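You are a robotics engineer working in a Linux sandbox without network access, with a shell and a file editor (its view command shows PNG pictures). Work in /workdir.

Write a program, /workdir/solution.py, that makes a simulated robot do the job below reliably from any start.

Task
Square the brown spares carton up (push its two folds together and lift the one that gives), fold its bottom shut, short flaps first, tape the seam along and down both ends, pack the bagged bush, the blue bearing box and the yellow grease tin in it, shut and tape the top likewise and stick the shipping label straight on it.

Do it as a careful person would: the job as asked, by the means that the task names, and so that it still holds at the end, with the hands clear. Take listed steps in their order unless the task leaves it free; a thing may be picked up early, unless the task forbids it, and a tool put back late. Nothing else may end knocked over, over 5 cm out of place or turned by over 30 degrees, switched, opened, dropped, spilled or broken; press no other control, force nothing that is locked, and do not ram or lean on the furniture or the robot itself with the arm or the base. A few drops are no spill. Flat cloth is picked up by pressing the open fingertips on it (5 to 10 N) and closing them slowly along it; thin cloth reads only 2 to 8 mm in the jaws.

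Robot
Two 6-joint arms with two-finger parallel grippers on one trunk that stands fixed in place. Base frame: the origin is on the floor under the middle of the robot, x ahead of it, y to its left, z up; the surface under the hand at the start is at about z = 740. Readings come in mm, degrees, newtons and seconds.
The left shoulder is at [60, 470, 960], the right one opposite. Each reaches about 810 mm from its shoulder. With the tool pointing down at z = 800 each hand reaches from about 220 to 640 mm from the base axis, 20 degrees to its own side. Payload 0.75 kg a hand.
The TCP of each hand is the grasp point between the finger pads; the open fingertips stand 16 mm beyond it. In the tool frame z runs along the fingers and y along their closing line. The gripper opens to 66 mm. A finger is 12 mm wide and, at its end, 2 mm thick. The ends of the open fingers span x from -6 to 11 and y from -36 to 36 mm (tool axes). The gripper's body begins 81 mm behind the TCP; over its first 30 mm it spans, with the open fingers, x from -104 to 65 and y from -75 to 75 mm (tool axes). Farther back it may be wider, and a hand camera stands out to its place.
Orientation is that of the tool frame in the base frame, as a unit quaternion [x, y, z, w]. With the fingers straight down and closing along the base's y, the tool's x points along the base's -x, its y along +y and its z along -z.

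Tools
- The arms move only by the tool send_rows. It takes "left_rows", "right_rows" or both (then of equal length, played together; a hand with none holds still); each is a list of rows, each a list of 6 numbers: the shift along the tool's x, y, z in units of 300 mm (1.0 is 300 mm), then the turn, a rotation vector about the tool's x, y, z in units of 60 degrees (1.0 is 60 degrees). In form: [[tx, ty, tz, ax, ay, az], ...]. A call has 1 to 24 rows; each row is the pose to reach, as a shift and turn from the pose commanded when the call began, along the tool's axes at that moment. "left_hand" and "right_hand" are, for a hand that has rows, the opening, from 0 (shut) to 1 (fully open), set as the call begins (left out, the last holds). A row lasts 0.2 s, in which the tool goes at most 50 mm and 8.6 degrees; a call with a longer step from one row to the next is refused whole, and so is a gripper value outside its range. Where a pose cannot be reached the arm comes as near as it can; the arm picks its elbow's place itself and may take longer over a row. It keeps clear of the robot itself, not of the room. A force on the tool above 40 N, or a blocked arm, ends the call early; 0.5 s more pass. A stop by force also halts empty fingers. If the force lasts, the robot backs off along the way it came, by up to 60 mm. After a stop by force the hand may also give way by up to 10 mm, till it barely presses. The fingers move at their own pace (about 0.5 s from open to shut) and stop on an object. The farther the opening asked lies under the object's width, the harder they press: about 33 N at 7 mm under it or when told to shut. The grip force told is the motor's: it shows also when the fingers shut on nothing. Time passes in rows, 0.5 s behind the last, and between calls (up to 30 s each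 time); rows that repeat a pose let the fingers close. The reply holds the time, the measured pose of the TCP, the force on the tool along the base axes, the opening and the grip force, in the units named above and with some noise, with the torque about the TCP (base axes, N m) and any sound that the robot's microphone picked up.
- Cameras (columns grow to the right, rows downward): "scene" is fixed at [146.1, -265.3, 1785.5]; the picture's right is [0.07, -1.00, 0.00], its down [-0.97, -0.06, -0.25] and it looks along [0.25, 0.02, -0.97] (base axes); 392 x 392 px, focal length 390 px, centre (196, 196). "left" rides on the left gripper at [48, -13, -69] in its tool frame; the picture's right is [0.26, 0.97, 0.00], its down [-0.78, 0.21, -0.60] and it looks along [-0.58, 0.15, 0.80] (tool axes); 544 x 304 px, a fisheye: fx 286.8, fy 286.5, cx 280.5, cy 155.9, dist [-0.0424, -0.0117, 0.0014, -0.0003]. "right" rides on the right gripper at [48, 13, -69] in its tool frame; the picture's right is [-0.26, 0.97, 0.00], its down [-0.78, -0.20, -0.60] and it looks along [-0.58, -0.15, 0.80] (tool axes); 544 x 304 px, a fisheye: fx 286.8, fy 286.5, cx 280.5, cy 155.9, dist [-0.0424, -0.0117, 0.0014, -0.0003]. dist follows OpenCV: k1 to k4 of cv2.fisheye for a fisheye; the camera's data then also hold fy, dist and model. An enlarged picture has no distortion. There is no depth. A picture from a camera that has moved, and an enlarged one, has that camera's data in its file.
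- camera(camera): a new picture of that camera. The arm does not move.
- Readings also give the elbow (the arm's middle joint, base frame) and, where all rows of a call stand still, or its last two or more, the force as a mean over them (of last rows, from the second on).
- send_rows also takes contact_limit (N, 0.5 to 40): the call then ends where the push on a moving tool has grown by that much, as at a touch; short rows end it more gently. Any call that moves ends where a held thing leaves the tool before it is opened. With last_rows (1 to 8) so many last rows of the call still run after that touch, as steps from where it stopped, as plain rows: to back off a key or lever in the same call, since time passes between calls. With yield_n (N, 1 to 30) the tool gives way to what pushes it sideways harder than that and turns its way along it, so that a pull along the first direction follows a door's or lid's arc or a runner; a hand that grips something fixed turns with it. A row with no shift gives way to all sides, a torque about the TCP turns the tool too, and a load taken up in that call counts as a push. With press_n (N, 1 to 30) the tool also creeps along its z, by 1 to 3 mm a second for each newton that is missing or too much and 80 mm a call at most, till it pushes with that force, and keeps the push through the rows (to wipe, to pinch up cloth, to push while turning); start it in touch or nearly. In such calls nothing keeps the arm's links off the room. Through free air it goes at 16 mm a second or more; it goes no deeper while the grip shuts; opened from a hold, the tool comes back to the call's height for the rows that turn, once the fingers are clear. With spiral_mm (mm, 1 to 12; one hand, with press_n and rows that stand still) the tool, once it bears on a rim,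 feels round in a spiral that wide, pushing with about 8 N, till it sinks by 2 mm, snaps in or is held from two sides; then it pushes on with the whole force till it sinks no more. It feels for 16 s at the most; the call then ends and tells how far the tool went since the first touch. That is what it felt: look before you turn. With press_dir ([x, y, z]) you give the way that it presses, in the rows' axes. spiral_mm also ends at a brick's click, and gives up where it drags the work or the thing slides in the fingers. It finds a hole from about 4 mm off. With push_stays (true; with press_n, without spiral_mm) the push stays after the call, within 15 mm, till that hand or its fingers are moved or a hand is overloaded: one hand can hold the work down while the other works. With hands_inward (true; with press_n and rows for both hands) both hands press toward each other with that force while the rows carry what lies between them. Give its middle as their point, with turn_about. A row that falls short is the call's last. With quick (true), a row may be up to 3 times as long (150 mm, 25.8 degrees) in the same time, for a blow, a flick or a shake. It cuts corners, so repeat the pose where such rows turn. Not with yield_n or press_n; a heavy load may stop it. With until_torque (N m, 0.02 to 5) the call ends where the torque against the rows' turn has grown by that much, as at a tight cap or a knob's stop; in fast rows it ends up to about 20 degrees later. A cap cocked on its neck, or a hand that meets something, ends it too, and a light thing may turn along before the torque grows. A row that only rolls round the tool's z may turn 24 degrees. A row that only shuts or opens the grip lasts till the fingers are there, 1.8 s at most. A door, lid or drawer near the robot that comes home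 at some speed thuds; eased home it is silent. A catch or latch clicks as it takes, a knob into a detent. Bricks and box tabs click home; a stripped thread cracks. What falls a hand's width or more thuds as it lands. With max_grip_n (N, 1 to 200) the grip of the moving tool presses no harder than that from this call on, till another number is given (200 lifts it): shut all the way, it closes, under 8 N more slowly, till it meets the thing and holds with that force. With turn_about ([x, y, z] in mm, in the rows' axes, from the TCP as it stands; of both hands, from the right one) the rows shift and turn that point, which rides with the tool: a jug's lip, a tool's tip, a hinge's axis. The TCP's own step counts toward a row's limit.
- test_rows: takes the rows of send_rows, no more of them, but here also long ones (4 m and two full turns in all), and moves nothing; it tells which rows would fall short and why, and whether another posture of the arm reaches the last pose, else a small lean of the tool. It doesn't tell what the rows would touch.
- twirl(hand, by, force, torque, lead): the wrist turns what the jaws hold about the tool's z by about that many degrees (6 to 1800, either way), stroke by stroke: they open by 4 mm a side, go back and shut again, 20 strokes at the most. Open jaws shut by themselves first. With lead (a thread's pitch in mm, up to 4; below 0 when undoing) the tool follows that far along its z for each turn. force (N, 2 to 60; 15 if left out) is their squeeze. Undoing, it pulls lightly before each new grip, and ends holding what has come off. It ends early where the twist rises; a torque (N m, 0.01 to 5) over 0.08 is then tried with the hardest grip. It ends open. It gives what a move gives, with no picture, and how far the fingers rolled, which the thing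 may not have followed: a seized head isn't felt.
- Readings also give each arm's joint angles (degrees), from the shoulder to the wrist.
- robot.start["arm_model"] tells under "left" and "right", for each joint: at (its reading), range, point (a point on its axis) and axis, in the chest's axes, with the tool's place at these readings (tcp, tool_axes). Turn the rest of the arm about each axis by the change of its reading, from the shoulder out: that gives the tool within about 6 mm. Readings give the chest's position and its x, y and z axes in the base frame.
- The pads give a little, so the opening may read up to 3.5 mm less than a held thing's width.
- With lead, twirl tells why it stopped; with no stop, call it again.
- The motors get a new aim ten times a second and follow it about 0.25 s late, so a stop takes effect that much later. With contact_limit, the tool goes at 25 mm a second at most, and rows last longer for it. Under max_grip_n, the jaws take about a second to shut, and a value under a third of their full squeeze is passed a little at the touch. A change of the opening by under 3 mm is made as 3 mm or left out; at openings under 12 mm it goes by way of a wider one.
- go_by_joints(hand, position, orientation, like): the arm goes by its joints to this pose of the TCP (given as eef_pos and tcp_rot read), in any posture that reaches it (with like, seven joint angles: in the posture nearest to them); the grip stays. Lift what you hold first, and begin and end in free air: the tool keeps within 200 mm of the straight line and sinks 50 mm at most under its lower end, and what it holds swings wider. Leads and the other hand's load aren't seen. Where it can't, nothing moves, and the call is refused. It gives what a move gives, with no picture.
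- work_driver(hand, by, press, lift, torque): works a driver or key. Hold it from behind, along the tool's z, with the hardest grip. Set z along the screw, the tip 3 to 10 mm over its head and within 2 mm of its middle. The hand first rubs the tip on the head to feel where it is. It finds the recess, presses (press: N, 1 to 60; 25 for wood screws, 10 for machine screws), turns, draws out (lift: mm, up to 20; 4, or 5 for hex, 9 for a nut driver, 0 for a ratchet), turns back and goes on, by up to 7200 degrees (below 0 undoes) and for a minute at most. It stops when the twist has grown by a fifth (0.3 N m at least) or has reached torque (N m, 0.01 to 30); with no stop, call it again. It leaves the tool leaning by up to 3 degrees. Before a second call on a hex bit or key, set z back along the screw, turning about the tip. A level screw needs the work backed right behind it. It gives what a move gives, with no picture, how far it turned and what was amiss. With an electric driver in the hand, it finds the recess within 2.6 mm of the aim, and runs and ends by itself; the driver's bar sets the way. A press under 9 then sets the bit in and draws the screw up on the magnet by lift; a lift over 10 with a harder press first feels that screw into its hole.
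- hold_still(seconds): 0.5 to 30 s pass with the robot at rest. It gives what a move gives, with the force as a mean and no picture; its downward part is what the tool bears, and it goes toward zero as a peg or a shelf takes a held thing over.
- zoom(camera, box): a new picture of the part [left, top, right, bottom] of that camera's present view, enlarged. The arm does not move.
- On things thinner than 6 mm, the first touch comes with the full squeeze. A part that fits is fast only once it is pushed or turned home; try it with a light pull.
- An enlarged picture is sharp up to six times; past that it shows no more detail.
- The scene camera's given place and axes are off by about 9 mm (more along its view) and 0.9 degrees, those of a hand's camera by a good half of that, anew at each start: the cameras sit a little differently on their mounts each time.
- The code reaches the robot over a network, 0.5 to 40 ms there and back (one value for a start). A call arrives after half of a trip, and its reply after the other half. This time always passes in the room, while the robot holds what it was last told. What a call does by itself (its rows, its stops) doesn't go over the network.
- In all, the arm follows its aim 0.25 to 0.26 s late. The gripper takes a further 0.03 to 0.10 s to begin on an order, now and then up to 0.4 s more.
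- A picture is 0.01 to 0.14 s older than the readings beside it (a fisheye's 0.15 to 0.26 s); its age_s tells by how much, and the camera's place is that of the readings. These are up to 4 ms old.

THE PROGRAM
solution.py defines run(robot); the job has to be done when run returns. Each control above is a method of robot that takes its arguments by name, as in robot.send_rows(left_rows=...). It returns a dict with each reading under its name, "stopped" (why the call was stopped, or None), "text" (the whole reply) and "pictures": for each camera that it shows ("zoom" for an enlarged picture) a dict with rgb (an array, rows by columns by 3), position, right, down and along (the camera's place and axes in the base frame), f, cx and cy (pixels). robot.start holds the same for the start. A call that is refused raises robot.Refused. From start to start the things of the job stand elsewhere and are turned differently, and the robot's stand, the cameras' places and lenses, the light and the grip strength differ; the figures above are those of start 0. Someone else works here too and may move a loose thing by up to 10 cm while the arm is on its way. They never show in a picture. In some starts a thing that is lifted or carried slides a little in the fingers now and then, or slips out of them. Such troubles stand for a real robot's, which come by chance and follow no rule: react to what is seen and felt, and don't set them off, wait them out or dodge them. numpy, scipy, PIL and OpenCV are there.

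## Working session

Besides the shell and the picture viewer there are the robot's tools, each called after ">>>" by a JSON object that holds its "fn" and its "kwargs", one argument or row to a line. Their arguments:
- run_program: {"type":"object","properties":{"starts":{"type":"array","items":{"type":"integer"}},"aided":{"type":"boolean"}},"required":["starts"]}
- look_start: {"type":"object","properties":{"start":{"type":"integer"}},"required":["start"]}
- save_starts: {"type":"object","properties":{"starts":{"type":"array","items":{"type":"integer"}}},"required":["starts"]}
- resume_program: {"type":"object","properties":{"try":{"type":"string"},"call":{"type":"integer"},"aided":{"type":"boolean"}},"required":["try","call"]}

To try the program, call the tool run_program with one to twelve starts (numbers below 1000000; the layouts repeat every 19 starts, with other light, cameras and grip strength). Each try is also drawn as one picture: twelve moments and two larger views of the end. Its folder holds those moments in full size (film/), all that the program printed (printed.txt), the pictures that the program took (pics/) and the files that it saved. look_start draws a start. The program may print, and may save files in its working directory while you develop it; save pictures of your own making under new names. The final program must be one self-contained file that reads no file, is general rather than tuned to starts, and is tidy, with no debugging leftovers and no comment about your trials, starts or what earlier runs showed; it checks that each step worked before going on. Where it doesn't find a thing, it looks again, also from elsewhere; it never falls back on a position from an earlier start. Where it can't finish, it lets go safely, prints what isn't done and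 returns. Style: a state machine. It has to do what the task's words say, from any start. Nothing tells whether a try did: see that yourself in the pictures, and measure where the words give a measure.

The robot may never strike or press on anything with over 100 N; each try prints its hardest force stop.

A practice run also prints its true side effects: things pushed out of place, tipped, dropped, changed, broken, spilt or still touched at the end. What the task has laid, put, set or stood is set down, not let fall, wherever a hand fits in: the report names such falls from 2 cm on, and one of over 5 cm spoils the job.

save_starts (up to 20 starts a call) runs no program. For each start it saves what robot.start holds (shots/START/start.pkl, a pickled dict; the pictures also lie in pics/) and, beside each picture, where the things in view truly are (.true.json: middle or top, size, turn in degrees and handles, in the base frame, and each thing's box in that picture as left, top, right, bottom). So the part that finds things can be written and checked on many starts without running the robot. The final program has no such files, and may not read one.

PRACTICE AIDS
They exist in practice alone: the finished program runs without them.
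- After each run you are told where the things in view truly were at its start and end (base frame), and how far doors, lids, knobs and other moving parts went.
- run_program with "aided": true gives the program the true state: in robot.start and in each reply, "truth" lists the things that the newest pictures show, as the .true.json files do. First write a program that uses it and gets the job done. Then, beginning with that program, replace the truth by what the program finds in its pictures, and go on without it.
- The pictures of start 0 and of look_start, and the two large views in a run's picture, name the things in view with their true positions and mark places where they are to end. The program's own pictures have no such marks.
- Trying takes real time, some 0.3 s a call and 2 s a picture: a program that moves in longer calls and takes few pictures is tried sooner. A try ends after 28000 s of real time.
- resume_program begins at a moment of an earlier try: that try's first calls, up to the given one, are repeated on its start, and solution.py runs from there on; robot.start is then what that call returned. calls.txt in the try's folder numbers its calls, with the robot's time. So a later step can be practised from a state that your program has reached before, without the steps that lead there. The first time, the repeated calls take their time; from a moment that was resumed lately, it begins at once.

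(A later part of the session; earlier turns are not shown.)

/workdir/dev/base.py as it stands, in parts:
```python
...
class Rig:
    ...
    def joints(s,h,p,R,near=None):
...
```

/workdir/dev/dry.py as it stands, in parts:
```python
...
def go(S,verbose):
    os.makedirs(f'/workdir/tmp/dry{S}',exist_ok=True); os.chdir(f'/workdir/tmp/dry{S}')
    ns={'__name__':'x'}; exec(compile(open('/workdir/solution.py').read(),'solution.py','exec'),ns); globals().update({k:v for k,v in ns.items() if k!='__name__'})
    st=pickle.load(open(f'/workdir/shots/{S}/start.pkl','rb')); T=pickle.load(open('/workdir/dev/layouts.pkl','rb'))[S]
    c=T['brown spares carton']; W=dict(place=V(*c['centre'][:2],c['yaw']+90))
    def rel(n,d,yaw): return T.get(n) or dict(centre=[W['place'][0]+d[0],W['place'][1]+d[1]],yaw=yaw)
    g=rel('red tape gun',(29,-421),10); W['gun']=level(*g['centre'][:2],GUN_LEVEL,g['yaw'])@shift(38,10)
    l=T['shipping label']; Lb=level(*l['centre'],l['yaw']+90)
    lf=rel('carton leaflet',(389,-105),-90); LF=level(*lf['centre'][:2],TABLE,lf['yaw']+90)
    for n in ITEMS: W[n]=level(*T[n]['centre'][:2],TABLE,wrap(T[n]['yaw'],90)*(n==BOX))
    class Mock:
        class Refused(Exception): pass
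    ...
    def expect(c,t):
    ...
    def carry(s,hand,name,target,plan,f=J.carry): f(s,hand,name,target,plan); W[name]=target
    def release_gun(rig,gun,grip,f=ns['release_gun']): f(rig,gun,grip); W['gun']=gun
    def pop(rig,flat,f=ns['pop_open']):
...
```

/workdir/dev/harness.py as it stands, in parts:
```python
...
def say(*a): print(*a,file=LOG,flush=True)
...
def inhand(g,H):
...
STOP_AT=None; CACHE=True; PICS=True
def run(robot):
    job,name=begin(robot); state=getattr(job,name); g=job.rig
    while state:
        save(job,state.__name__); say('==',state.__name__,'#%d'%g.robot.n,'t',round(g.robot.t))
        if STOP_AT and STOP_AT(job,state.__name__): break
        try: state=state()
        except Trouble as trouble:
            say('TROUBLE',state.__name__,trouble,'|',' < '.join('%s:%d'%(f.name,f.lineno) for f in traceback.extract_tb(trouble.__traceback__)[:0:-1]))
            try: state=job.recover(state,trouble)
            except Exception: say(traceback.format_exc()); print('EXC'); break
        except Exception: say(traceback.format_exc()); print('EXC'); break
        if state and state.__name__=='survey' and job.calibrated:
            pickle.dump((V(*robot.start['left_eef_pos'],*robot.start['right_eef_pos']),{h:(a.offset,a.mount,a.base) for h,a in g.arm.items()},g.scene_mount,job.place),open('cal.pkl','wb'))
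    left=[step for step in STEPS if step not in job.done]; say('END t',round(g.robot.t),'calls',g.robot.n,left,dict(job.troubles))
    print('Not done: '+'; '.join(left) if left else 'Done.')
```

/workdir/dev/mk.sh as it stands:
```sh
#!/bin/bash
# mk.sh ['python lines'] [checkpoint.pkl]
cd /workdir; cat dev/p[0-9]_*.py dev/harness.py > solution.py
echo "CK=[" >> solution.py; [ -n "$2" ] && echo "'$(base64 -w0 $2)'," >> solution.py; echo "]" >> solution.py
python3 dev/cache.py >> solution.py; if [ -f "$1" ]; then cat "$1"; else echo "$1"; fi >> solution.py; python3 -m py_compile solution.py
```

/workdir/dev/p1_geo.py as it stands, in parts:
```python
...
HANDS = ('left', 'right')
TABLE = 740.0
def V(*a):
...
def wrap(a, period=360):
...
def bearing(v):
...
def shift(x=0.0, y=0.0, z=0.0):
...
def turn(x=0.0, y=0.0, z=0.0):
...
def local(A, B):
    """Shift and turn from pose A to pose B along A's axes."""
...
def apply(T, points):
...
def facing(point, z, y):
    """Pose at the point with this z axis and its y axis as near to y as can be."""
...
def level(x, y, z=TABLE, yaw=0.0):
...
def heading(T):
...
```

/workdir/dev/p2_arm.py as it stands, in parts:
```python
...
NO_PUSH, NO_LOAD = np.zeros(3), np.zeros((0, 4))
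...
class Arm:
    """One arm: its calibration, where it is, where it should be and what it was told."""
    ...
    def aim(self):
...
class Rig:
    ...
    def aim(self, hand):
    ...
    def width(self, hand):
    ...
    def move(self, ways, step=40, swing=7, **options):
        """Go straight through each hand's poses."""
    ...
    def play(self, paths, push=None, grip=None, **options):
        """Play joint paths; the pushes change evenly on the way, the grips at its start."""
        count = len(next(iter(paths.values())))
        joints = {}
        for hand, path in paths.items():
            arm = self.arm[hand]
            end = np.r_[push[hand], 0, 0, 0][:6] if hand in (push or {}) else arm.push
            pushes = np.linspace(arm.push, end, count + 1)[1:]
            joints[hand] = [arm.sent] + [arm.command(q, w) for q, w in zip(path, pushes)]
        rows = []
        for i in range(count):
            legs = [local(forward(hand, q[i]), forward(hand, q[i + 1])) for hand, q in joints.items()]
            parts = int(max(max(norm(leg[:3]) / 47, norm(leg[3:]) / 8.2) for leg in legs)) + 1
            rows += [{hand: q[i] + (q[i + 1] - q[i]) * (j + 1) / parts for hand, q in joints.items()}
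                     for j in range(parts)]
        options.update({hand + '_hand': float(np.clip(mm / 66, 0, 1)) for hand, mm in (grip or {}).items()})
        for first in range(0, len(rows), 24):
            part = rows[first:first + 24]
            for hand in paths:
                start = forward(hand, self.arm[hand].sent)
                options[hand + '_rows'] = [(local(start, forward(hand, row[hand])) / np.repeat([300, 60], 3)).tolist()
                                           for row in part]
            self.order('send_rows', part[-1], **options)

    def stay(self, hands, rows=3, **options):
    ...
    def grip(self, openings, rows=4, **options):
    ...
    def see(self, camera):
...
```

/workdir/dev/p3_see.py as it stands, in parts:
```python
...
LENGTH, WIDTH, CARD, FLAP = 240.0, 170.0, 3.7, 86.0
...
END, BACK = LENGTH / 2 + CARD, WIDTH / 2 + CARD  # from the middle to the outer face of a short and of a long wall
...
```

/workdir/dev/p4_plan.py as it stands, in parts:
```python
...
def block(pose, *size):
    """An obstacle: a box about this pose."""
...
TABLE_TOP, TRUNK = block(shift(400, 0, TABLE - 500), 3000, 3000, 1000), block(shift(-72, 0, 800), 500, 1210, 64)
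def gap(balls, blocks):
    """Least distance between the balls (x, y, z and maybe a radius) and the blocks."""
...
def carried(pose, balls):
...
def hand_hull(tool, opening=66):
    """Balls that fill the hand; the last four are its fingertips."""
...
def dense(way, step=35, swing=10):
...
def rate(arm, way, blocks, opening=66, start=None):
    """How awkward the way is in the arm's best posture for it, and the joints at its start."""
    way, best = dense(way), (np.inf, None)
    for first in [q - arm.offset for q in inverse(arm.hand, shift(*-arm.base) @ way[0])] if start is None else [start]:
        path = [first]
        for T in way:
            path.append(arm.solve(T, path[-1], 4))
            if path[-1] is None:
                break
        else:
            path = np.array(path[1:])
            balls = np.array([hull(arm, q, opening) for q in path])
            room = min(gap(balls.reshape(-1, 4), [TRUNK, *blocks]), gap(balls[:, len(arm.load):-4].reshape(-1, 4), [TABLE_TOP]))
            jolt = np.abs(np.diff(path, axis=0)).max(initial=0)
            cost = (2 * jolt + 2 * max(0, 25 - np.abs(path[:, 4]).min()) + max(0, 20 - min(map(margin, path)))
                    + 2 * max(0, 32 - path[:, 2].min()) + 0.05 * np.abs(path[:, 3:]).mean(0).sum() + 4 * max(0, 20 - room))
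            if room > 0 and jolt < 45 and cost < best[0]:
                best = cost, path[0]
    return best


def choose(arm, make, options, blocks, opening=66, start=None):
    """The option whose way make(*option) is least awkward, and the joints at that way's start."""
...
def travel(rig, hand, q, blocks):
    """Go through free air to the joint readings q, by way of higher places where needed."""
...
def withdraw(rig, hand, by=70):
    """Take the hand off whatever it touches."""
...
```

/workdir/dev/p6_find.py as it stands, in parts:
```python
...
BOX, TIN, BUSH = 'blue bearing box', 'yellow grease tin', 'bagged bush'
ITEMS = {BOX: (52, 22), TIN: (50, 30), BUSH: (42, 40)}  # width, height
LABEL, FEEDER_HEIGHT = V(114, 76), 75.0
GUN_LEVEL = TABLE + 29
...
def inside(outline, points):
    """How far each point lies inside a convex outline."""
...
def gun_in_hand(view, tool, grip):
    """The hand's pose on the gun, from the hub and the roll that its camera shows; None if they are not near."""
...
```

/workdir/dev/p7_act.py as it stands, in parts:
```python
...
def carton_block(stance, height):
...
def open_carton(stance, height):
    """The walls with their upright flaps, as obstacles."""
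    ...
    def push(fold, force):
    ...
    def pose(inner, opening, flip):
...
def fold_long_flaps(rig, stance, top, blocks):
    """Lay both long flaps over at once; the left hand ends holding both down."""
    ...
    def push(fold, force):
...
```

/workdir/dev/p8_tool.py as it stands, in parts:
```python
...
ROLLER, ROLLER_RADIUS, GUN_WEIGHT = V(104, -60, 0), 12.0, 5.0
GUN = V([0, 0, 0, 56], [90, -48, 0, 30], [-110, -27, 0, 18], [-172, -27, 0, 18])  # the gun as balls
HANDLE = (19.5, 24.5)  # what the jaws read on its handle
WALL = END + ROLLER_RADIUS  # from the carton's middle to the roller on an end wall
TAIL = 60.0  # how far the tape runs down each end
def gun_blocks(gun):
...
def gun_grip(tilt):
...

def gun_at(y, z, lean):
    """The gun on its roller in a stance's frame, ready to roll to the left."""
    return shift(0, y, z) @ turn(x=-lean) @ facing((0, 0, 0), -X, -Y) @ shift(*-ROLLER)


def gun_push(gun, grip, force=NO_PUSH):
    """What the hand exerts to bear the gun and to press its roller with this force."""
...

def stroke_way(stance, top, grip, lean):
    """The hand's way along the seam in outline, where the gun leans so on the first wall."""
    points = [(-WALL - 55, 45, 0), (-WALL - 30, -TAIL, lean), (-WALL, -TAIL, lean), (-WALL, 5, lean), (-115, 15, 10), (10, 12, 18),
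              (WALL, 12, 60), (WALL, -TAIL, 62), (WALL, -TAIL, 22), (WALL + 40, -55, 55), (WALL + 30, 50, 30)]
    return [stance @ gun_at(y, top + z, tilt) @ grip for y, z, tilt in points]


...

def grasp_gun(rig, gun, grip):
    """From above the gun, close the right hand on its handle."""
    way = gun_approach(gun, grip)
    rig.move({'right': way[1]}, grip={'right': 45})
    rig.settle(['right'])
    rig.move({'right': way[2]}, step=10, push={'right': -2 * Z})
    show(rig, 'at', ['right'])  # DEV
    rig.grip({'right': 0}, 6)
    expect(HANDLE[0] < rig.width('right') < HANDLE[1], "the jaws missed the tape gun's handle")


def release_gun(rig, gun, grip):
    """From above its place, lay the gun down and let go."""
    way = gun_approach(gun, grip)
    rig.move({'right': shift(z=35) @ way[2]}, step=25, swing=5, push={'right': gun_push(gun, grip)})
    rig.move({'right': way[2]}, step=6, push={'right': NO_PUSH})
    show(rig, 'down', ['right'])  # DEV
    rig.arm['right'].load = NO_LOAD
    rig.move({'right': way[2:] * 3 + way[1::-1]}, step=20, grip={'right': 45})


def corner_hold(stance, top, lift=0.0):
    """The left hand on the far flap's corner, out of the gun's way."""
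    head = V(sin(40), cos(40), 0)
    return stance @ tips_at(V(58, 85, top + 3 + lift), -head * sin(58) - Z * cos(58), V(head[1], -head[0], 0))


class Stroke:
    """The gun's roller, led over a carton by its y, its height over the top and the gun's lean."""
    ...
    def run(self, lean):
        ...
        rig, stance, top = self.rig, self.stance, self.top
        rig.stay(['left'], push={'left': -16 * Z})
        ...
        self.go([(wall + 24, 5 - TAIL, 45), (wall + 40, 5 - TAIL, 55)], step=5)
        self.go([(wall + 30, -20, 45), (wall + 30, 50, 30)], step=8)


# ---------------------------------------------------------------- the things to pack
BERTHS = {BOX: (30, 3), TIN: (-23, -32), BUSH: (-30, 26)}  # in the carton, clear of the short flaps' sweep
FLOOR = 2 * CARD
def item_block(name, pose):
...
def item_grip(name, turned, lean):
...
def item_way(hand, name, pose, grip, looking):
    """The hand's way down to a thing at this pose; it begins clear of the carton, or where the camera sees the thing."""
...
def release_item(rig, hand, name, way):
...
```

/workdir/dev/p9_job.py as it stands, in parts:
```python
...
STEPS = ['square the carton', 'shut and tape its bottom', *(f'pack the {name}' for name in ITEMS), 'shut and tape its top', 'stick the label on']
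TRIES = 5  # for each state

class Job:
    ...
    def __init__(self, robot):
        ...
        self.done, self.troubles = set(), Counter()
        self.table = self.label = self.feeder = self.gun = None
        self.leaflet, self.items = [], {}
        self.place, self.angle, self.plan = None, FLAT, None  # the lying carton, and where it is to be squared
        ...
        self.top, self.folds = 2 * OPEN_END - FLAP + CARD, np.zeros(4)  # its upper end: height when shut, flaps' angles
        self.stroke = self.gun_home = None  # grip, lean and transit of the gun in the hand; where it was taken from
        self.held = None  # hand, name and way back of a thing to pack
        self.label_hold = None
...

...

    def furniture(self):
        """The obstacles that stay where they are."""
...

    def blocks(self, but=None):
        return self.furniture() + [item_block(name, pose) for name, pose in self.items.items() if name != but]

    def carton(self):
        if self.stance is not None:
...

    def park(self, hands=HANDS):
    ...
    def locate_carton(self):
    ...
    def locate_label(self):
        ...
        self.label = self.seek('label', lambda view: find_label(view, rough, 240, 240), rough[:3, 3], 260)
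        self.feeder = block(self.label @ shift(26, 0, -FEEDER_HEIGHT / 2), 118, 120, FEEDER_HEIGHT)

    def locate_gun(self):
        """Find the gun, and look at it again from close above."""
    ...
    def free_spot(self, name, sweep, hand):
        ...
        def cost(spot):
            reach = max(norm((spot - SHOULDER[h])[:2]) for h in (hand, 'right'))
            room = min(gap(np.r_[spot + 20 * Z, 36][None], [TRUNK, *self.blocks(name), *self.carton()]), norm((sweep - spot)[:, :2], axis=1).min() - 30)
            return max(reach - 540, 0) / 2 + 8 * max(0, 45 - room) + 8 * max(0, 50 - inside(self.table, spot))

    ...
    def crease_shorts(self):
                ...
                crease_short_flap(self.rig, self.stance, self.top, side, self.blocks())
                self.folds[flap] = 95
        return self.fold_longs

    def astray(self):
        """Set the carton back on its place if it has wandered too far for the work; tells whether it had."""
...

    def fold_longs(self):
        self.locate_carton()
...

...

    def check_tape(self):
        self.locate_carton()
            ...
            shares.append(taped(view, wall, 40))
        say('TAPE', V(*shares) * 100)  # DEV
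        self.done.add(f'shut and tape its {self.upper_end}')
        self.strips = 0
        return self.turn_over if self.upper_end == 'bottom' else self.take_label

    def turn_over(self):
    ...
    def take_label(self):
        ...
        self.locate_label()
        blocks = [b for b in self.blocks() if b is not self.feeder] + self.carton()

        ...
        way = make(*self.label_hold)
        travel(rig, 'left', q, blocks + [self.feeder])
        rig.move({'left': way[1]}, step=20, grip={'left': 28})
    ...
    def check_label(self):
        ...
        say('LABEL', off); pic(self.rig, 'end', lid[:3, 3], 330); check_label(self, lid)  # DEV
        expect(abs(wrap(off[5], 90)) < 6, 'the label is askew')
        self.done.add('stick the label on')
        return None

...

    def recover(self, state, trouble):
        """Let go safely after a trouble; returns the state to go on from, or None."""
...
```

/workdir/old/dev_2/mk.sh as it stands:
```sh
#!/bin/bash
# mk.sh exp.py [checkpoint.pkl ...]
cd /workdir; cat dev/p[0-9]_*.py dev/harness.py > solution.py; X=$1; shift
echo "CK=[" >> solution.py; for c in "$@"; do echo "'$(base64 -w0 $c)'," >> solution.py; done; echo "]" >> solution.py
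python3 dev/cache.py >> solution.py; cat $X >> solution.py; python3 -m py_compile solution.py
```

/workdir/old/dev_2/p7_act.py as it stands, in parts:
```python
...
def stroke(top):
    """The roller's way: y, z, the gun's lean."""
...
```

```bash
cd /workdir; mkdir -p old/dev_3; cp dev/p[0-9]_*.py dev/harness.py old/dev_3/; cat > tmp/ed.py <<'E'
def sub(f,a,b,n=1):
    p='/workdir/dev/'+f; import glob; p=glob.glob(p+'*.py')[0]; s=open(p).read()
    assert s.count(a)>=1,('missing',f,a[:70]); assert n!=1 or s.count(a)==1,('many',f,a[:70]); open(p,'w').write(s.replace(a,b))
def between(f,a,b,new):
    p='/workdir/dev/'+f; import glob; p=glob.glob(p+'*.py')[0]; s=open(p).read()
    i=s.index(a); j=s.index(b,i) if b else len(s); open(p,'w').write(s[:i]+new+s[j:])
E
cat > tmp/e1.py <<'E'
exec(open('/workdir/tmp/ed.py').read())
sub('p2','''            parts = int(max(max(norm(leg[:3]) / 47, norm(leg[3:]) / 8.2) for leg in legs)) + 1
''','''            jolt = max(np.abs(q[i + 1] - q[i]).max() for q in joints.values())
            parts = int(max(jolt / 13, *(max(norm(leg[:3]) / 47, norm(leg[3:]) / 8.2) for leg in legs))) + 1
''')
sub('p4','jolt < 45','jolt < 60')
between('p8','def gun_at(','def gun_at(','''GRIP = gun_grip(35)  # the hand's pose on the gun while it tapes


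''')
between('p8','def stroke_way','def grasp_gun','''def stroke_way(stance, top, lean):
    """The hand's way along the seam and back in outline, where the gun leans so on the first wall."""
    points = [(-WALL - 55, 45, 0), (-WALL - 30, -TAIL, lean), (-WALL, -TAIL, lean), (-WALL, 5, lean), (-WALL, 14, lean + 10), (-130, 17, -10),
              (-124, 19, 0), (-115, 15, 10), (10, 12, 18), (WALL, 12, 60), (WALL, -TAIL, 62), (WALL, -TAIL, 22), (WALL + 40, -55, 55),
              (WALL + 30, 50, 30), (0, 70, 15), (-WALL - 55, 45, 0)]
    return [stance @ gun_at(y, top + z, tilt) @ GRIP for y, z, tilt in points]


def gun_approach(gun, grip=GRIP):
    return [shift(z=130) @ gun @ grip, shift(z=30) @ gun @ grip @ shift(z=-30), gun @ grip]


def gun_transit(gun, end, x, y, z):
    """The hand's way from above the lying gun to the pose end. It rolls while it points down, so that the gun hangs in the jaws."""
    lifted = gun_approach(gun)[0]
    upright = facing((0, 0, 0), -Z, lifted[:3, 1])
    swing = (bearing(end[:3, 1]) - bearing(upright[:3, 1])) % 360
    return [lifted] + [shift(x, y, z) @ turn(z=swing * t) @ upright for t in np.linspace(0, 1, 4)] + [end]


def plan_gun(arm, gun, stance, top, blocks):
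    """The lean on the first wall and the transit that suit the stroke best, and the joints above the gun; None if nothing does."""
    _, q = rate(arm, gun_approach(gun), blocks, 45)
    if q is None or gap(hand_hull(gun @ GRIP, 45), [TRUNK]) < 8:
        return None
    arm.load = carried(inv(GRIP), GUN)
    stroking, lean = min((rate(arm, stroke_way(stance, top, lean), blocks, 22)[0] + abs(lean + 35) / 2, lean) for lean in (-45, -35, -25))
    first = stroke_way(stance, top, lean)[0]
    moving, via = min((rate(arm, gun_transit(gun, first, *via), blocks + [carton_block(stance, top + 20)], 22, q)[0] + via[2] / 10, via)
                      for via in itertools.product((340, 400), (-520, -580), (960, 1030, 1100)))
    arm.load = NO_LOAD
    say('   gun', lean, via, *[round(min(c, 999)) for c in (moving - 90, stroking)])  # DEV
    return (lean, via, q) if stroking + moving < np.inf else None


def handy_gun_places(gun, table, blocks):
    """Free places for the gun where the hand has room to take it for taping, the nearest first."""
    places = [level(x, y, GUN_LEVEL, 10) for x in range(420, 541, 20) for y in range(-660, -459, 25)]
    places = [T for T in places if gap(hand_hull(T @ GRIP, 45), [TRUNK]) > 20 and gap(carried(T, GUN), blocks) > 25
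              and inside(table, carried(T, GUN)).min() > 25]
    return sorted(places, key=lambda T: norm(T[:2, 3] - gun[:2, 3]))


''')
sub('p8','def grasp_gun(rig, gun, grip):','def grasp_gun(rig, gun, grip=GRIP):')
sub('p8','''"the jaws missed the tape gun's handle")
''','''"the jaws missed the tape gun's handle")
    rig.arm['right'].load = carried(inv(grip), GUN)
    rig.move({'right': shift(z=30) @ gun @ grip}, step=8, push={'right': gun_push(gun, grip)})
''')
sub('p8','def release_gun(rig, gun, grip):','def release_gun(rig, gun, grip=GRIP):')
sub('p8','''def corner_hold''','''def shift_gun(rig, gun, goal, blocks):
    """Lift the gun a little, with a hand that stands more upright, and lay it down at the goal."""
    def make(tilt):
        down, up = (gun_approach(T, gun_grip(tilt)) for T in (gun, goal))
        return down + [shift(z=35) @ down[-1], shift(z=35) @ up[-1]] + up[::-1]

    (tilt,), q = choose(rig.arm['right'], make, [(20,), (10,), (0,)], blocks, 45)
    travel(rig, 'right', q, blocks + gun_blocks(gun))
    grasp_gun(rig, gun, gun_grip(tilt))
    release_gun(rig, goal, gun_grip(tilt))


def corner_hold''')
sub('p8','''        self.go([(wall + 30, -20, 45), (wall + 30, 50, 30)], step=8)
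''','''        self.go([(wall + 30, -20, 45), (wall + 30, 50, 30)], step=8)
        self.go([(0, 70, 15), (-WALL - 55, 45, 0)], step=25)
''')
sub('p9','''        self.stroke = self.gun_home = None  # grip, lean and transit of the gun in the hand; where it was taken from
''','''        self.gun_home = None  # where the gun lay before it was first touched
        self.stroke = None  # while the gun is in the hand: where it was taken, its transit and its first lean
''')
between('p9','    def furniture','    def carton(self)','''    def blocks(self, *without):
        """The obstacles on the table besides the carton."""
        things = {name: [item_block(name, pose)] for name, pose in self.items.items()}
        things.update(leaflet=self.leaflet, feeder=self.feeder, gun=[] if self.gun is None else gun_blocks(self.gun))
        return [part for name, parts in things.items() if name not in without for part in parts]

''')
sub('p9','self.furniture()','self.blocks(*ITEMS)',0)
sub('p9','self.table = self.label = self.feeder = self.gun = None','self.table = self.label = self.gun = None')
sub('p9','self.leaflet, self.items = [], {}','self.leaflet, self.feeder, self.items = [], [], {}')
sub('p9','self.feeder = block(self.label @ shift(26, 0, -FEEDER_HEIGHT / 2), 118, 120, FEEDER_HEIGHT)','self.feeder = [block(self.label @ shift(26, 0, -FEEDER_HEIGHT / 2), 118, 120, FEEDER_HEIGHT)]')
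sub('p9','[b for b in self.blocks() if b is not self.feeder]',"self.blocks('feeder')")
sub('p9','blocks + [self.feeder]','blocks + self.feeder')
sub('p9','''                self.folds[flap] = 95
        return self.fold_longs''','''                self.folds[flap] = 95
        return self.ready_gun''')
between('p9','    def fold_longs','    def check_tape','''    def ready_gun(self):
        """Before the left hand is tied up, see that carton and gun lie so that the right hand can tape."""
        self.locate_carton()
        if self.astray():
            return self.ready_gun
        self.locate_gun()
        if plan_gun(self.rig.arm['right'], self.gun, self.stance, self.top, self.blocks('gun')):
            return self.fold_longs
        around = self.blocks('gun') + self.carton()
        places = handy_gun_places(self.gun, self.table, around + [block(self.stance, 2 * BACK + 60, 2 * END + 220, 200)])
        goal = next((T for T in places[:6] if plan_gun(self.rig.arm['right'], T, self.stance, self.top, self.blocks('gun'))), None)
        expect(goal is not None, 'there is no way to lead the tape gun over the carton')
        self.move_gun(goal)
        return self.ready_gun

    def fold_longs(self):
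        self.locate_carton()
        fold_long_flaps(self.rig, self.stance, self.top, self.blocks())
        self.folds[:] = 90
        return self.take_gun

    # ------------------------------------------------------------ states: the tape

    def move_gun(self, goal):
        say('NUDGE', self.gun[:2, 3], round(heading(self.gun)), '->', goal[:2, 3], round(heading(goal)))  # DEV
        self.gun_home = self.gun if self.gun_home is None else self.gun_home
        shift_gun(self.rig, self.gun, goal, self.blocks('gun') + self.carton())
        self.gun = goal

    def take_gun(self):
        """The left hand holds the flaps down meanwhile."""
        rig = self.rig
        self.locate_gun()
        plan = plan_gun(rig.arm['right'], self.gun, self.stance, self.top, self.blocks('gun'))
        expect(plan, 'the tape gun does not lie handy')
        lean, via, above = plan
        travel(rig, 'right', above, self.blocks() + self.carton())
        self.gun_home = self.gun if self.gun_home is None else self.gun_home
        way = gun_transit(self.gun, stroke_way(self.stance, self.top, lean)[0], *via)
        grasp_gun(rig, self.gun)
        self.stroke, self.gun = (self.gun, way, lean), None
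        rig.move({'right': way}, step=25, swing=5.5, push={'right': gun_push(way[-1] @ inv(GRIP), GRIP)})
        return self.tape

    def tape(self):
        rig = self.rig
        rig.stay(['right'], 1)
        seen = gun_in_hand(rig.see('right'), rig.pose('right'), GRIP)
        expect(seen is not None and HANDLE[0] < rig.width('right') < HANDLE[1], 'the tape gun has slipped in the jaws')
        say('   gun in hand: roller', apply(GRIP @ inv(seen), ROLLER) - ROLLER); inhand(rig, seen)  # DEV
        self.strips += 1
        Stroke(rig, self.stance, self.top, seen).run(self.stroke[2])
        return self.return_gun

    def return_gun(self):
        rig, (place, way, _) = self.rig, self.stroke
        rig.move({'right': way[::-1]}, step=25, swing=5.5, push={'right': gun_push(place, GRIP)})
        release_gun(rig, place)
        self.gun, self.stroke = place, None
        self.let_go('left')
        return self.check_tape

    def restore_gun(self):
        """See that the gun lies where it lay at first."""
        self.locate_gun()
        off = local(self.gun_home, self.gun)
        if norm(off[:2]) < 25 and abs(off[5]) < 12:
            return self.take_label
        self.move_gun(self.gun_home)
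        return self.restore_gun

''')
sub('p9',"else self.take_label","else self.restore_gun")
between('p9','    def recover','def run(robot)','''    def let_go(self, hand):
        """Take a hand off whatever it presses or holds."""
        rig, arm = self.rig, self.rig.arm[hand]
        if arm.push.any():
            with suppress(Trouble):
                rig.move({hand: shift(z=-20 * np.sign(arm.push[2])) @ arm.aim}, step=10, push={hand: NO_PUSH})
        if rig.reading[hand + '_grasp_force'] > 5:
            with suppress(Trouble):
                rig.grip({hand: rig.width(hand) + 12})
        arm.load = NO_LOAD
        if arm.pose[2, 3] < TABLE + 300:
            withdraw(rig, hand)

    def put_down(self):
        """Lay what a hand still carries back where it was taken."""
        rig = self.rig
        if self.stroke and rig.width('right') > 10:
            place, way, _ = self.stroke
            nearest = int(np.argmin([norm(local(rig.aim('right'), T)) for T in way]))
            rig.move({'right': [shift(z=40) @ rig.aim('right')] + way[nearest::-1]}, step=15, swing=5, push={'right': gun_push(place, GRIP)})
            release_gun(rig, place)
        if self.held and rig.width(self.held[0]) > 25 and len(rig.arm[self.held[0]].load):
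            hand, name, way = self.held
            withdraw(rig, hand, 100)
            travel(rig, hand, choose(rig.arm[hand], lambda: way, [()], [])[1], self.blocks(name) + self.carton())
            release_item(rig, hand, name, way)

    def recover(self, state, trouble):
        """Let go safely after a trouble; returns the state to go on from, or None."""
        print(f'{state.__name__}: {trouble}')
        self.troubles[state.__name__] += 1
        with suppress(Trouble):
            self.put_down()
        self.stroke = self.held = None
        for hand in HANDS[::-1]:
            self.let_go(hand)
            with suppress(Trouble):
                self.park([hand])
        if self.troubles[state.__name__] >= TRIES:
            return self.take_label if state == self.restore_gun else None
        return {self.fold_longs: self.ready_gun, self.take_gun: self.ready_gun, self.tape: self.check_tape,
                self.return_gun: self.check_tape, self.stick_label: self.check_label}.get(state, state)


''')
sub('p9','''        expect(abs(wrap(off[5], 90)) < 6, 'the label is askew')
''','''        expect(abs(wrap(off[5], 90)) < 6, 'the label is askew')
        self.park()
''')
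sub('p9','''        say('TAPE', V(*shares) * 100)  # DEV
''','''        say('TAPE', V(*shares) * 100)  # DEV
        if shares[0] < 0.5:
            expect(self.strips < 3, 'the tape does not hold')
            return self.ready_gun
''')
sub('p9',"TRIES = 5  # for each state","TRIES = 4  # for each state")
sub('p9',"norm((sweep - spot)[:, :2], axis=1).min() - 30)\n            return max(reach - 540, 0) / 2 +","norm((sweep - spot)[:, :2], axis=1).min() - 30)\n            return max(reach - 540, 0) + norm(spot[:2] - V(330, 40)) / 4 +")
E
python3 tmp/e1.py; sed -i "s/def release_gun(rig,gun,grip,f=ns\['release_gun'\])/def release_gun(rig,gun,grip=GRIP,f=ns['release_gun'])/" dev/dry.py; dev/mk.sh; time python3 dev/dry.py all
```

```text
Still running in the background as job /tmp/bash_jobs.1000/d7690f91e502 (pid 8457).
```

```bash
cd /workdir; for s in $(seq 0 18); do echo $s $(tail -1 tmp/dry$s/log.txt | cut -c1-150) $(wc -l < tmp/dry$s/log.txt); done; ps aux | grep dry | head
```

```text
0 END t 676 calls 406 ['stick the label on'] {'take_label': 4} 199
1 END t 336 calls 207 ['pack the blue bearing box', 'pack the yellow grease tin', 'pack the bagged bush', 'shut and tape its top', 'stick the label on'] 115
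2 END t 92 calls 85 ['shut and tape its bottom', 'pack the blue bearing box', 'pack the yellow grease tin', 'pack the bagged bush', 'shut and tape its t 53
3 END t 760 calls 461 [] {} 205
4 END t 292 calls 176 ['pack the blue bearing box', 'pack the yellow grease tin', 'pack the bagged bush', 'shut and tape its top', 'stick the label on'] 102
5 CARRY right blue bearing box 999 11901
6 CARRY right blue bearing box 999 9721
7
8
9
10
11
12
13 END t 603 calls 355 ['shut and tape its top', 'stick the label on'] {'return_gun': 1} 178
14
15
16
17
18
agent     8595  0.0  0.0   4320  2632 ?        S    19:53   0:00 grep drytail: cannot open 'tmp/dry7/log.txt' for reading: No such file or directory
bash: tmp/dry7/log.txt: No such file or directory
tail: cannot open 'tmp/dry8/log.txt' for reading: No such file or directory
bash: tmp/dry8/log.txt: No such file or directory
tail: cannot open 'tmp/dry9/log.txt' for reading: No such file or directory
bash: tmp/dry9/log.txt: No such file or directory
tail: cannot open 'tmp/dry10/log.txt' for reading: No such file or directory
bash: tmp/dry10/log.txt: No such file or directory
tail: cannot open 'tmp/dry11/log.txt' for reading: No such file or directory
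bash: tmp/dry11/log.txt: No such file or directory
tail: cannot open 'tmp/dry12/log.txt' for reading: No such file or directory
bash: tmp/dry12/log.txt: No such file or directory
tail: cannot open 'tmp/dry14/log.txt' for reading: No such file or directory
bash: tmp/dry14/log.txt: No such file or directory
tail: cannot open 'tmp/dry15/log.txt' for reading: No such file or directory
bash: tmp/dry15/log.txt: No such file or directory
tail: cannot open 'tmp/dry16/log.txt' for reading: No such file or directory
bash: tmp/dry16/log.txt: No such file or directory
tail: cannot open 'tmp/dry17/log.txt' for reading: No such file or directory
bash: tmp/dry17/log.txt: No such file or directory
tail: cannot open 'tmp/dry18/log.txt' for reading: No such file or directory
bash: tmp/dry18/log.txt: No such file or directory
```

```bash
cd /workdir; kill -- -$(cat /tmp/bash_jobs.1000/d7690f91e502/pid); for s in 0 1 2 4; do echo "--- $s"; grep -E "TROUBLE|NUDGE|ASIDE|PLAN|STANCE plan" tmp/dry$s/log.txt | cut -c1-200; done; grep -m12 -E "CARRY|ASIDE|STANCE plan" tmp/dry5/log.txt; grep -m12 -E "CARRY|ASIDE|STANCE plan" tmp/dry6/log.txt; grep -E "CARRY|ASIDE|STANCE plan|CHOSE|gun " tmp/dry3/log.txt | cut -c1-150
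```

```text
--- 0
STANCE plan 350 -185 30 0
PLAN [ 386. -213.   11.] -> [ 386. -213.   11.] 45 room, cost (7, 106)
ASIDE blue bearing box [260. 140.]
ASIDE yellow grease tin [260. 140.]
TROUBLE take_label the left arm finds no clear way to do it | expect:113 < expect:37 < choose:654 < take_label:2065
TROUBLE take_label the left arm finds no clear way to do it | expect:113 < expect:37 < choose:654 < take_label:2065
TROUBLE take_label the left arm finds no clear way to do it | expect:113 < expect:37 < choose:654 < take_label:2065
TROUBLE take_label the left arm finds no clear way to do it | expect:113 < expect:37 < choose:654 < take_label:2065
--- 1
STANCE plan 370 -215 30 36
PLAN [ 407. -162.  -21.] -> [ 340. -220.    0.] 0 room, cost (13, 187)
PLAN [ 342.  -222.     0.5] -> [ 342.  -222.     0.5] 0 room, cost (14, 59)
TROUBLE pack there is no way to pack the blue bearing box | expect:113 < expect:37 < pack:2043
TROUBLE pack there is no way to pack the blue bearing box | expect:113 < expect:37 < pack:2043
TROUBLE pack there is no way to pack the blue bearing box | expect:113 < expect:37 < pack:2043
TROUBLE pack there is no way to pack the blue bearing box | expect:113 < expect:37 < pack:2043
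--- 2
STANCE plan 350 -185 30 0
PLAN [ 354. -200.   -9.] -> [ 340. -220.    0.] 45 room, cost (15, 153)
ASIDE blue bearing box [260.  20.]
PLAN [ 354. -200.   -9.] -> [ 340. -220.    0.] 45 room, cost (15, 153)
PLAN [ 342.  -222.     0.5] -> [ 342.  -222.     0.5] 45 room, cost (15, 84)
TROUBLE stand_up the right arm finds no clear way to do it | expect:113 < expect:37 < choose:654 < turn_carton:1284 < stand_up:1904
TROUBLE stand_up the right arm finds no clear way to do it | expect:113 < expect:37 < choose:654 < turn_carton:1284 < stand_up:1904
TROUBLE stand_up the right arm finds no clear way to do it | expect:113 < expect:37 < choose:654 < turn_carton:1284 < stand_up:1904
TROUBLE stand_up the right arm finds no clear way to do it | expect:113 < expect:37 < choose:654 < turn_carton:1284 < stand_up:1904
--- 4
STANCE plan 350 -185 30 0
PLAN [ 344. -136.   10.] -> [ 344. -136.   10.] 90 room, cost (13, 98)
TROUBLE turn_over the right arm finds no clear way to do it | expect:113 < expect:37 < choose:654 < turn_carton:1284 < turn_over:2026
TROUBLE turn_over the right arm finds no clear way to do it | expect:113 < expect:37 < choose:654 < turn_carton:1284 < turn_over:2026
TROUBLE turn_over the right arm finds no clear way to do it | expect:113 < expect:37 < choose:654 < turn_carton:1284 < turn_over:2026
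TROUBLE turn_over the right arm finds no clear way to do it | expect:113 < expect:37 < choose:654 < turn_carton:1284 < turn_over:2026
STANCE plan 380 -185 30 35
CARRY right blue bearing box 999
CARRY left blue bearing box 51 [ 63.  32.  93. -36.  41.  76.] [ 41.  33.  88.  27.  37. -52.]
ASIDE blue bearing box [440.  60.]
CARRY right blue bearing box 999
CARRY left blue bearing box 43 [  44.   49.   50.    0.   82. -136.] [47. 50. 51. -0. 79.  2.]
ASIDE blue bearing box [440.  60.]
CARRY right blue bearing box 999
CARRY left blue bearing box 43 [  44.   49.   50.    0.   82. -136.] [47. 50. 51. -0. 79.  2.]
ASIDE blue bearing box [440.  60.]
CARRY right blue bearing box 999
CARRY left blue bearing box 43 [  44.   49.   50.    0.   82. -136.] [47. 50. 51. -0. 79.  2.]
STANCE plan 350 -185 30 0
CARRY left bagged bush 27 [ 61.  35.  79. -10.  54.  36.] [53. 30. 86. -3. 48.  9.]
ASIDE bagged bush [380.  60.]
CARRY right blue bearing box 999
CARRY left blue bearing box 28 [  60.   23.   95.    0.   62. -111.] [ 65.  31.  85.   0.  64. -55.]
ASIDE blue bearing box [260.  40.]
CARRY right blue bearing box 999
CARRY left blue bearing box 29 [  61.   28.   87.    0.   65. -119.] [ 65.  31.  85.   0.  64. -55.]
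ASIDE blue bearing box [260.  40.]
CARRY right blue bearing box 999
CARRY left blue bearing box 29 [  61.   28.   87.    0.   65. -119.] [ 65.  31.  85.   0.  64. -55.]
ASIDE blue bearing box [260.  40.]
CHOSE right look_from.make [60.   0.4  0.  -1. ] 5 [-21.  -6. 110.  19.  76.  -2.]
STANCE plan 380 -185 30 35
CHOSE left square_carton.<lambda> [] 17 [ 43.  32.  79.  22.  54. -58.]
CHOSE right square_carton.<lambda> [] 35 [  9.   6. 109.   0.  65. -81.]
CHOSE left turn_carton.bearing_way [22.  0. 90.] 29 [ 41.  25. 106. -66. -34. -43.]
CHOSE right turn_carton.turning_way [-60.  23.  23.   1.] 55 [ -4.  17. 134.  99.  72. -32.]
CHOSE left fold_short_flaps.make [40.  1.] 23 [66. 18. 76. -6. 46.  9.]
CHOSE right fold_short_flaps.make [15. -1.] 20 [14. 15. 72. 15. 97. 75.]
CHOSE right crease_short_flap.make [1.] 17 [57. 23. 65.  0. 92. 27.]
CHOSE right crease_short_flap.make [1.] 15 [25. 15. 78.  0. 87. -8.]
== ready_gun #91 t 124
CHOSE right look_from.make [60.   0.4  0.  -1. ] 5 [-21.  -6. 110.  19.  76.  -2.]
   gun -35 (400, -580, 960) 73 36
CHOSE both 69 (22, array([54., 41., 38.,  1., 53., -1.])) (25, array([  15.,   -1.,  110.,   57.,   97., -116.]))
== take_gun #109 t 149
CHOSE right look_from.make [60.   0.4  0.  -1. ] 5 [-21.  -6. 110.  19.  76.  -2.]
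   gun -35 (400, -580, 960) 73 36
   gun in hand: roller [ 0.  0. -0.]
== return_gun #152 t 254
CHOSE left look_from.make [30.   0.6 -0.8 -0.7] 2 [67.  8. 97.  1. 40.  3.]
CHOSE right look_from.make [60.  -0.   1.2 -0.7] 9 [-19.  34.  92.  67. 104.   9.]
CHOSE left turn_carton.bearing_way [22.  0. 90.] 27 [  70.   24.  111.   28.  -26. -111.]
CHOSE right turn_carton.turning_way [ 15.  25. -30.  -1.] 121 [   2.   49.   61.   50.  114. -112.]
CARRY right blue bearing box 999
CARRY left blue bearing box 23 [45. 33. 78. -0. 69. 14.] [ 63.  33.  82.   0.  65. -27.]
ASIDE blue bearing box [280.  40.]
CARRY right blue bearing box 164 [ 83.  44.  65. -24.  69.  91.] [44.  5. 95. -6. 57. 16.]
CARRY right yellow grease tin 999
CARRY left yellow grease tin 23 [36. 23. 95. -0. 62.  6.] [ 63.  33.  82.   0.  66. -27.]
ASIDE yellow grease tin [280.  40.]
CARRY right yellow grease tin 88 [71. 25. 97. -5. 40. 15.] [ 44.  16.  78. -13.  98. 134.]
CARRY right bagged bush 999
CARRY left bagged bush 24 [ 38.   1. 128.  -0.  51.   8.] [ 63.  33.  81.   0.  66. -27.]
ASIDE bagged bush [280.  40.]
CARRY right bagged bush 130 [ 72.  22. 105.  -9.  31.  19.] [  36.   14.   82.   21.   94. -114.]
CHOSE left fold_short_flaps.make [40.  1.] 23 [66. 21. 87. -8. 32. 12.]
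CHOSE right fold_short_flaps.make [15. -1.] 17 [14. 17. 86. 15. 82. 72.]
CHOSE right crease_short_flap.make [1.] 14 [57. 25. 78.  0. 77. 27.]
CHOSE right crease_short_flap.make [1.] 13 [25. 18. 90.  0. 73. -8.]
== ready_gun #332 t 527
CHOSE right look_from.make [60.   0.4  0.  -1. ] 5 [-21.  -6. 110.  19.  76.  -2.]
   gun -35 (400, -580, 960) 74 93
CHOSE both 87 (35, array([54., 43., 47.,  1., 47., -1.])) (26, array([  15.,    7.,  118.,   56.,   88., -129.]))
== take_gun #350 t 553
CHOSE right look_from.make [60.   0.4  0.  -1. ] 5 [-21.  -6. 110.  19.  76.  -2.]
   gun -35 (400, -580, 960) 74 93
   gun in hand: roller [ 0.  0. -0.]
== return_gun #393 t 659
CHOSE left look_from.make [30.   0.6 -0.8 -0.7] 1 [ 67.  14. 106.   1.  25.   3.]
CHOSE right look_from.make [90.  -0.   1.2 -0.7] 10 [-14.  45.  79.  53. 105. -38.]
== restore_gun #411 t 694
CHOSE right look_from.make [60.   0.4  0.  -1. ] 5 [-21.  -6. 110.  19.  76.  -2.]
CHOSE left Job.take_label.make [  1.   0. -42.] 58 [ 59.  29. 108. -94.  51.  41.]
CHOSE right Job.stick_label.make [30.  1.] 17 [ 9. 19. 90. 27. 86. 58.]
```

```bash
cd /workdir; cat > tmp/scan2.py <<'E'
exec(open('/workdir/dev/lib.py').read())
arm=Arm('right')
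for st in (level(350,-185,TABLE,30),level(380,-205,TABLE,33)):
  bl=open_carton(st,109+FLAP-CARD)
  print('stance',st[:2,3])
  for name in ITEMS:
    berth=st@shift(*BERTHS[name],FLOOR)
    print(name,[ (lean,round(min(999,min(rate(arm,item_way('right',name,berth,item_grip(name,t,lean),False),bl,ITEMS[name][0]+8)[0] for t in range(0,360,90 if name==BOX else 15))))) for lean in (13,18,23,28)])
  for lean in (13,23):
    print('lean',lean)
    for y in (120,80,40,0,-30):
        print('%4d'%y,end=': ')
        for x in (240,280,320,360,400,440,480):
            p=level(x,y)
            if gap(np.r_[x,y,760,36][None],[carton_block(st,200)])<10: print('    #    ',end=' '); continue
            r=[(rate(arm,item_way('right',BOX,p,item_grip(BOX,t,lean),True),bl,66)[0],t) for t in range(0,360,20)]
            ok=[t for c,t in r if c<200]
            print('%3d@%3d/%d'%(min(999,min(r)[0]),min(r)[1],len(ok)),end=' ')
        print()
E
time python3 tmp/scan2.py
```

```text
stance [ 350. -185.]
blue bearing box [(13, 999), (18, 999), (23, 104), (28, 999)]
yellow grease tin [(13, 89), (18, 72), (23, 50), (28, 40)]
bagged bush [(13, 999), (18, 999), (23, 77), (28, 41)]
lean 13
 120:  76@120/2  38@ 60/2 999@  0/0 999@  0/0 999@  0/0 999@  0/0 999@  0/0 
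  80:  25@140/4  19@ 40/8  25@ 20/4  35@ 40/3 999@  0/0 999@  0/0 999@  0/0 
  40:  52@180/4  12@ 20/6  20@  0/5  73@  0/1  95@  0/1 999@  0/0 999@  0/0 
   0:  75@220/1  43@  0/2 999@  0/0     #     999@  0/0 999@  0/0 999@  0/0 
 -30: 999@  0/0     #         #         #         #     999@  0/0  84@  0/1 
lean 23
 120:  46@120/2  29@ 80/6  33@ 60/4  44@ 60/2 999@  0/0 999@  0/0 999@  0/0 
  80:  80@160/2  41@ 80/5  21@ 40/4  26@ 40/2  38@ 20/2 999@  0/0 999@  0/0 
  40: 999@  0/0  49@ 20/5  19@  0/4  37@  0/1 999@  0/0 999@  0/0 999@  0/0 
   0: 999@  0/0  52@340/4  89@  0/2     #     999@  0/0 999@  0/0 999@  0/0 
 -30: 999@  0/0     #         #         #         #     999@  0/0 999@  0/0 
stance [ 380. -205.]
blue bearing box [(13, 999), (18, 999), (23, 103), (28, 999)]
yellow grease tin [(13, 89), (18, 72), (23, 47), (28, 40)]
bagged bush [(13, 999), (18, 999), (23, 78), (28, 41)]
lean 13
 120:  76@120/2  38@ 60/2 999@  0/0 999@  0/0 999@  0/0 999@  0/0 999@  0/0 
  80:  25@140/4  19@ 40/8  25@ 20/6  35@ 40/3 999@  0/0 999@  0/0 999@  0/0 
  40:  16@140/6  12@ 20/10  14@ 40/7  19@ 20/5  37@  0/4 999@  0/0 999@  0/0 
   0:  24@200/4  12@ 40/9  14@  0/5  25@340/2 106@340/1 999@  0/0 999@  0/0 
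 -30:  49@220/2  17@  0/6 999@  0/0     #         #     999@  0/0 101@  0/1 
lean 23
 120:  46@120/2  29@ 80/6  33@ 60/4  44@ 60/2 999@  0/0 999@  0/0 999@  0/0 
  80:  25@140/4  19@ 80/8  20@ 60/6  26@ 60/4  35@ 40/3 999@  0/0 999@  0/0 
  40:  64@180/3  44@ 60/6  14@ 20/5  17@ 20/3  24@  0/2  82@ 20/1 999@  0/0 
   0: 999@  0/0  48@ 20/6  16@  0/3  24@340/2  67@340/1 999@  0/0 999@  0/0 
 -30: 999@  0/0  32@320/4  59@  0/3     #         #     999@  0/0 999@  0/0 
real	0m4.494s
user	0m4.615s
sys	0m0.056s
```

```bash
cd /workdir; cat > tmp/scan3.py <<'E'
exec(open('/workdir/dev/lib.py').read())
arm=Arm('right')
st=level(360,-190,TABLE,33); bl=open_carton(st,109+FLAP-CARD)
for name in (BOX,BUSH):
  print(name)
  for y in (45,30,15,0,-15,-30,-45):
    print('%4d'%y,end=': ')
    for x in (-45,-30,-15,0,15,30,45):
        berth=st@shift(x,y,FLOOR); res=[]
        for lean in (13,18,23,28):
            for t in range(0,360,90 if name==BOX else 15):
                way=item_way('right',name,berth,item_grip(name,t,lean),False)
                room=min(gap(hand_hull(T,ITEMS[name][0]+8),bl) for T in dense(way))
                if room>0: res.append((room,lean,t,way))
        res.sort(key=lambda e:-e[0])
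        r=next((e for e in res if rate(arm,e[3],bl,ITEMS[name][0]+8)[0]<200),(0,0,0))
        print('%2d(%2d,%3d)'%r[:3],end=' ')
    print()
E
time python3 tmp/scan3.py; grep -n "BERTH\|berth\|SLOT\|slot" old/dev_2/*.py | head -10
```

```text
blue bearing box
  45:  0( 0,  0)  0( 0,  0)  0( 0,  0)  7(28, 90)  0( 0,  0)  0( 0,  0)  0( 0,  0) 
  30:  0(28,180)  3(23,180)  5(18,180)  7(28, 90)  5(18,  0)  3(23,  0)  0(28,  0) 
  15:  0( 0,  0)  0( 0,  0)  0( 0,  0)  7(13, 90)  5(18,  0)  3(23,  0)  0(28,  0) 
   0:  0( 0,  0)  0( 0,  0)  0( 0,  0)  7(18, 90)  5(18,  0)  3(23,  0)  0(28,  0) 
 -15:  0( 0,  0)  0( 0,  0)  0( 0,  0)  7(23,270)  5(18,  0)  3(23,  0)  0(28,  0) 
 -30:  0( 0,  0)  0( 0,  0)  0( 0,  0)  7(23,270)  5(18,  0)  3(23,  0)  0(28,  0) 
 -45:  0( 0,  0)  0( 0,  0)  0( 0,  0)  7(23,270)  0( 0,  0)  0( 0,  0)  0( 0,  0) 
bagged bush
  45:  0(28,135) 15(28,135) 15(23,135) 10(13, 30) 15(23, 45) 15(28, 45)  0(28, 45) 
  30:  0(28,135) 15(28,135) 15(23,135) 11(13, 45) 15(23, 45) 15(28, 45)  0(28, 45) 
  15:  0(28,225) 15(28,135) 15(23,135) 11(13, 45) 15(23,315) 15(28, 45)  0(28, 45) 
   0:  0(28,225) 15(28,135) 15(23,135) 11(13, 45) 15(23, 45) 15(28, 45)  0(28, 45) 
 -15:  0(28,135) 15(28,225) 15(23,135) 11(13, 45) 15(23, 45) 15(28,315)  0(28,315) 
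 -30:  0(28,225) 15(28,225) 15(23,225) 11(13, 45) 15(23,315) 15(28,315)  0(28,315) 
 -45:  0(28,225) 15(28,225) 15(23,225) 10(13,210) 15(23,315) 15(28,315)  0(28,315) 
old/dev_2/e23.py:22:        dst=S@shift(*BERTHS[name],6); C=[carton_block(S,191)]
old/dev_2/p8_pack.py:7:BERTHS = {'blue bearing box': (28, 0), 'yellow grease tin': (-27, -30), 'bagged bush': (-27, 26)}  # clear of the short flaps' sweep
real	0m6.582s
user	0m6.719s
sys	0m0.052s
```

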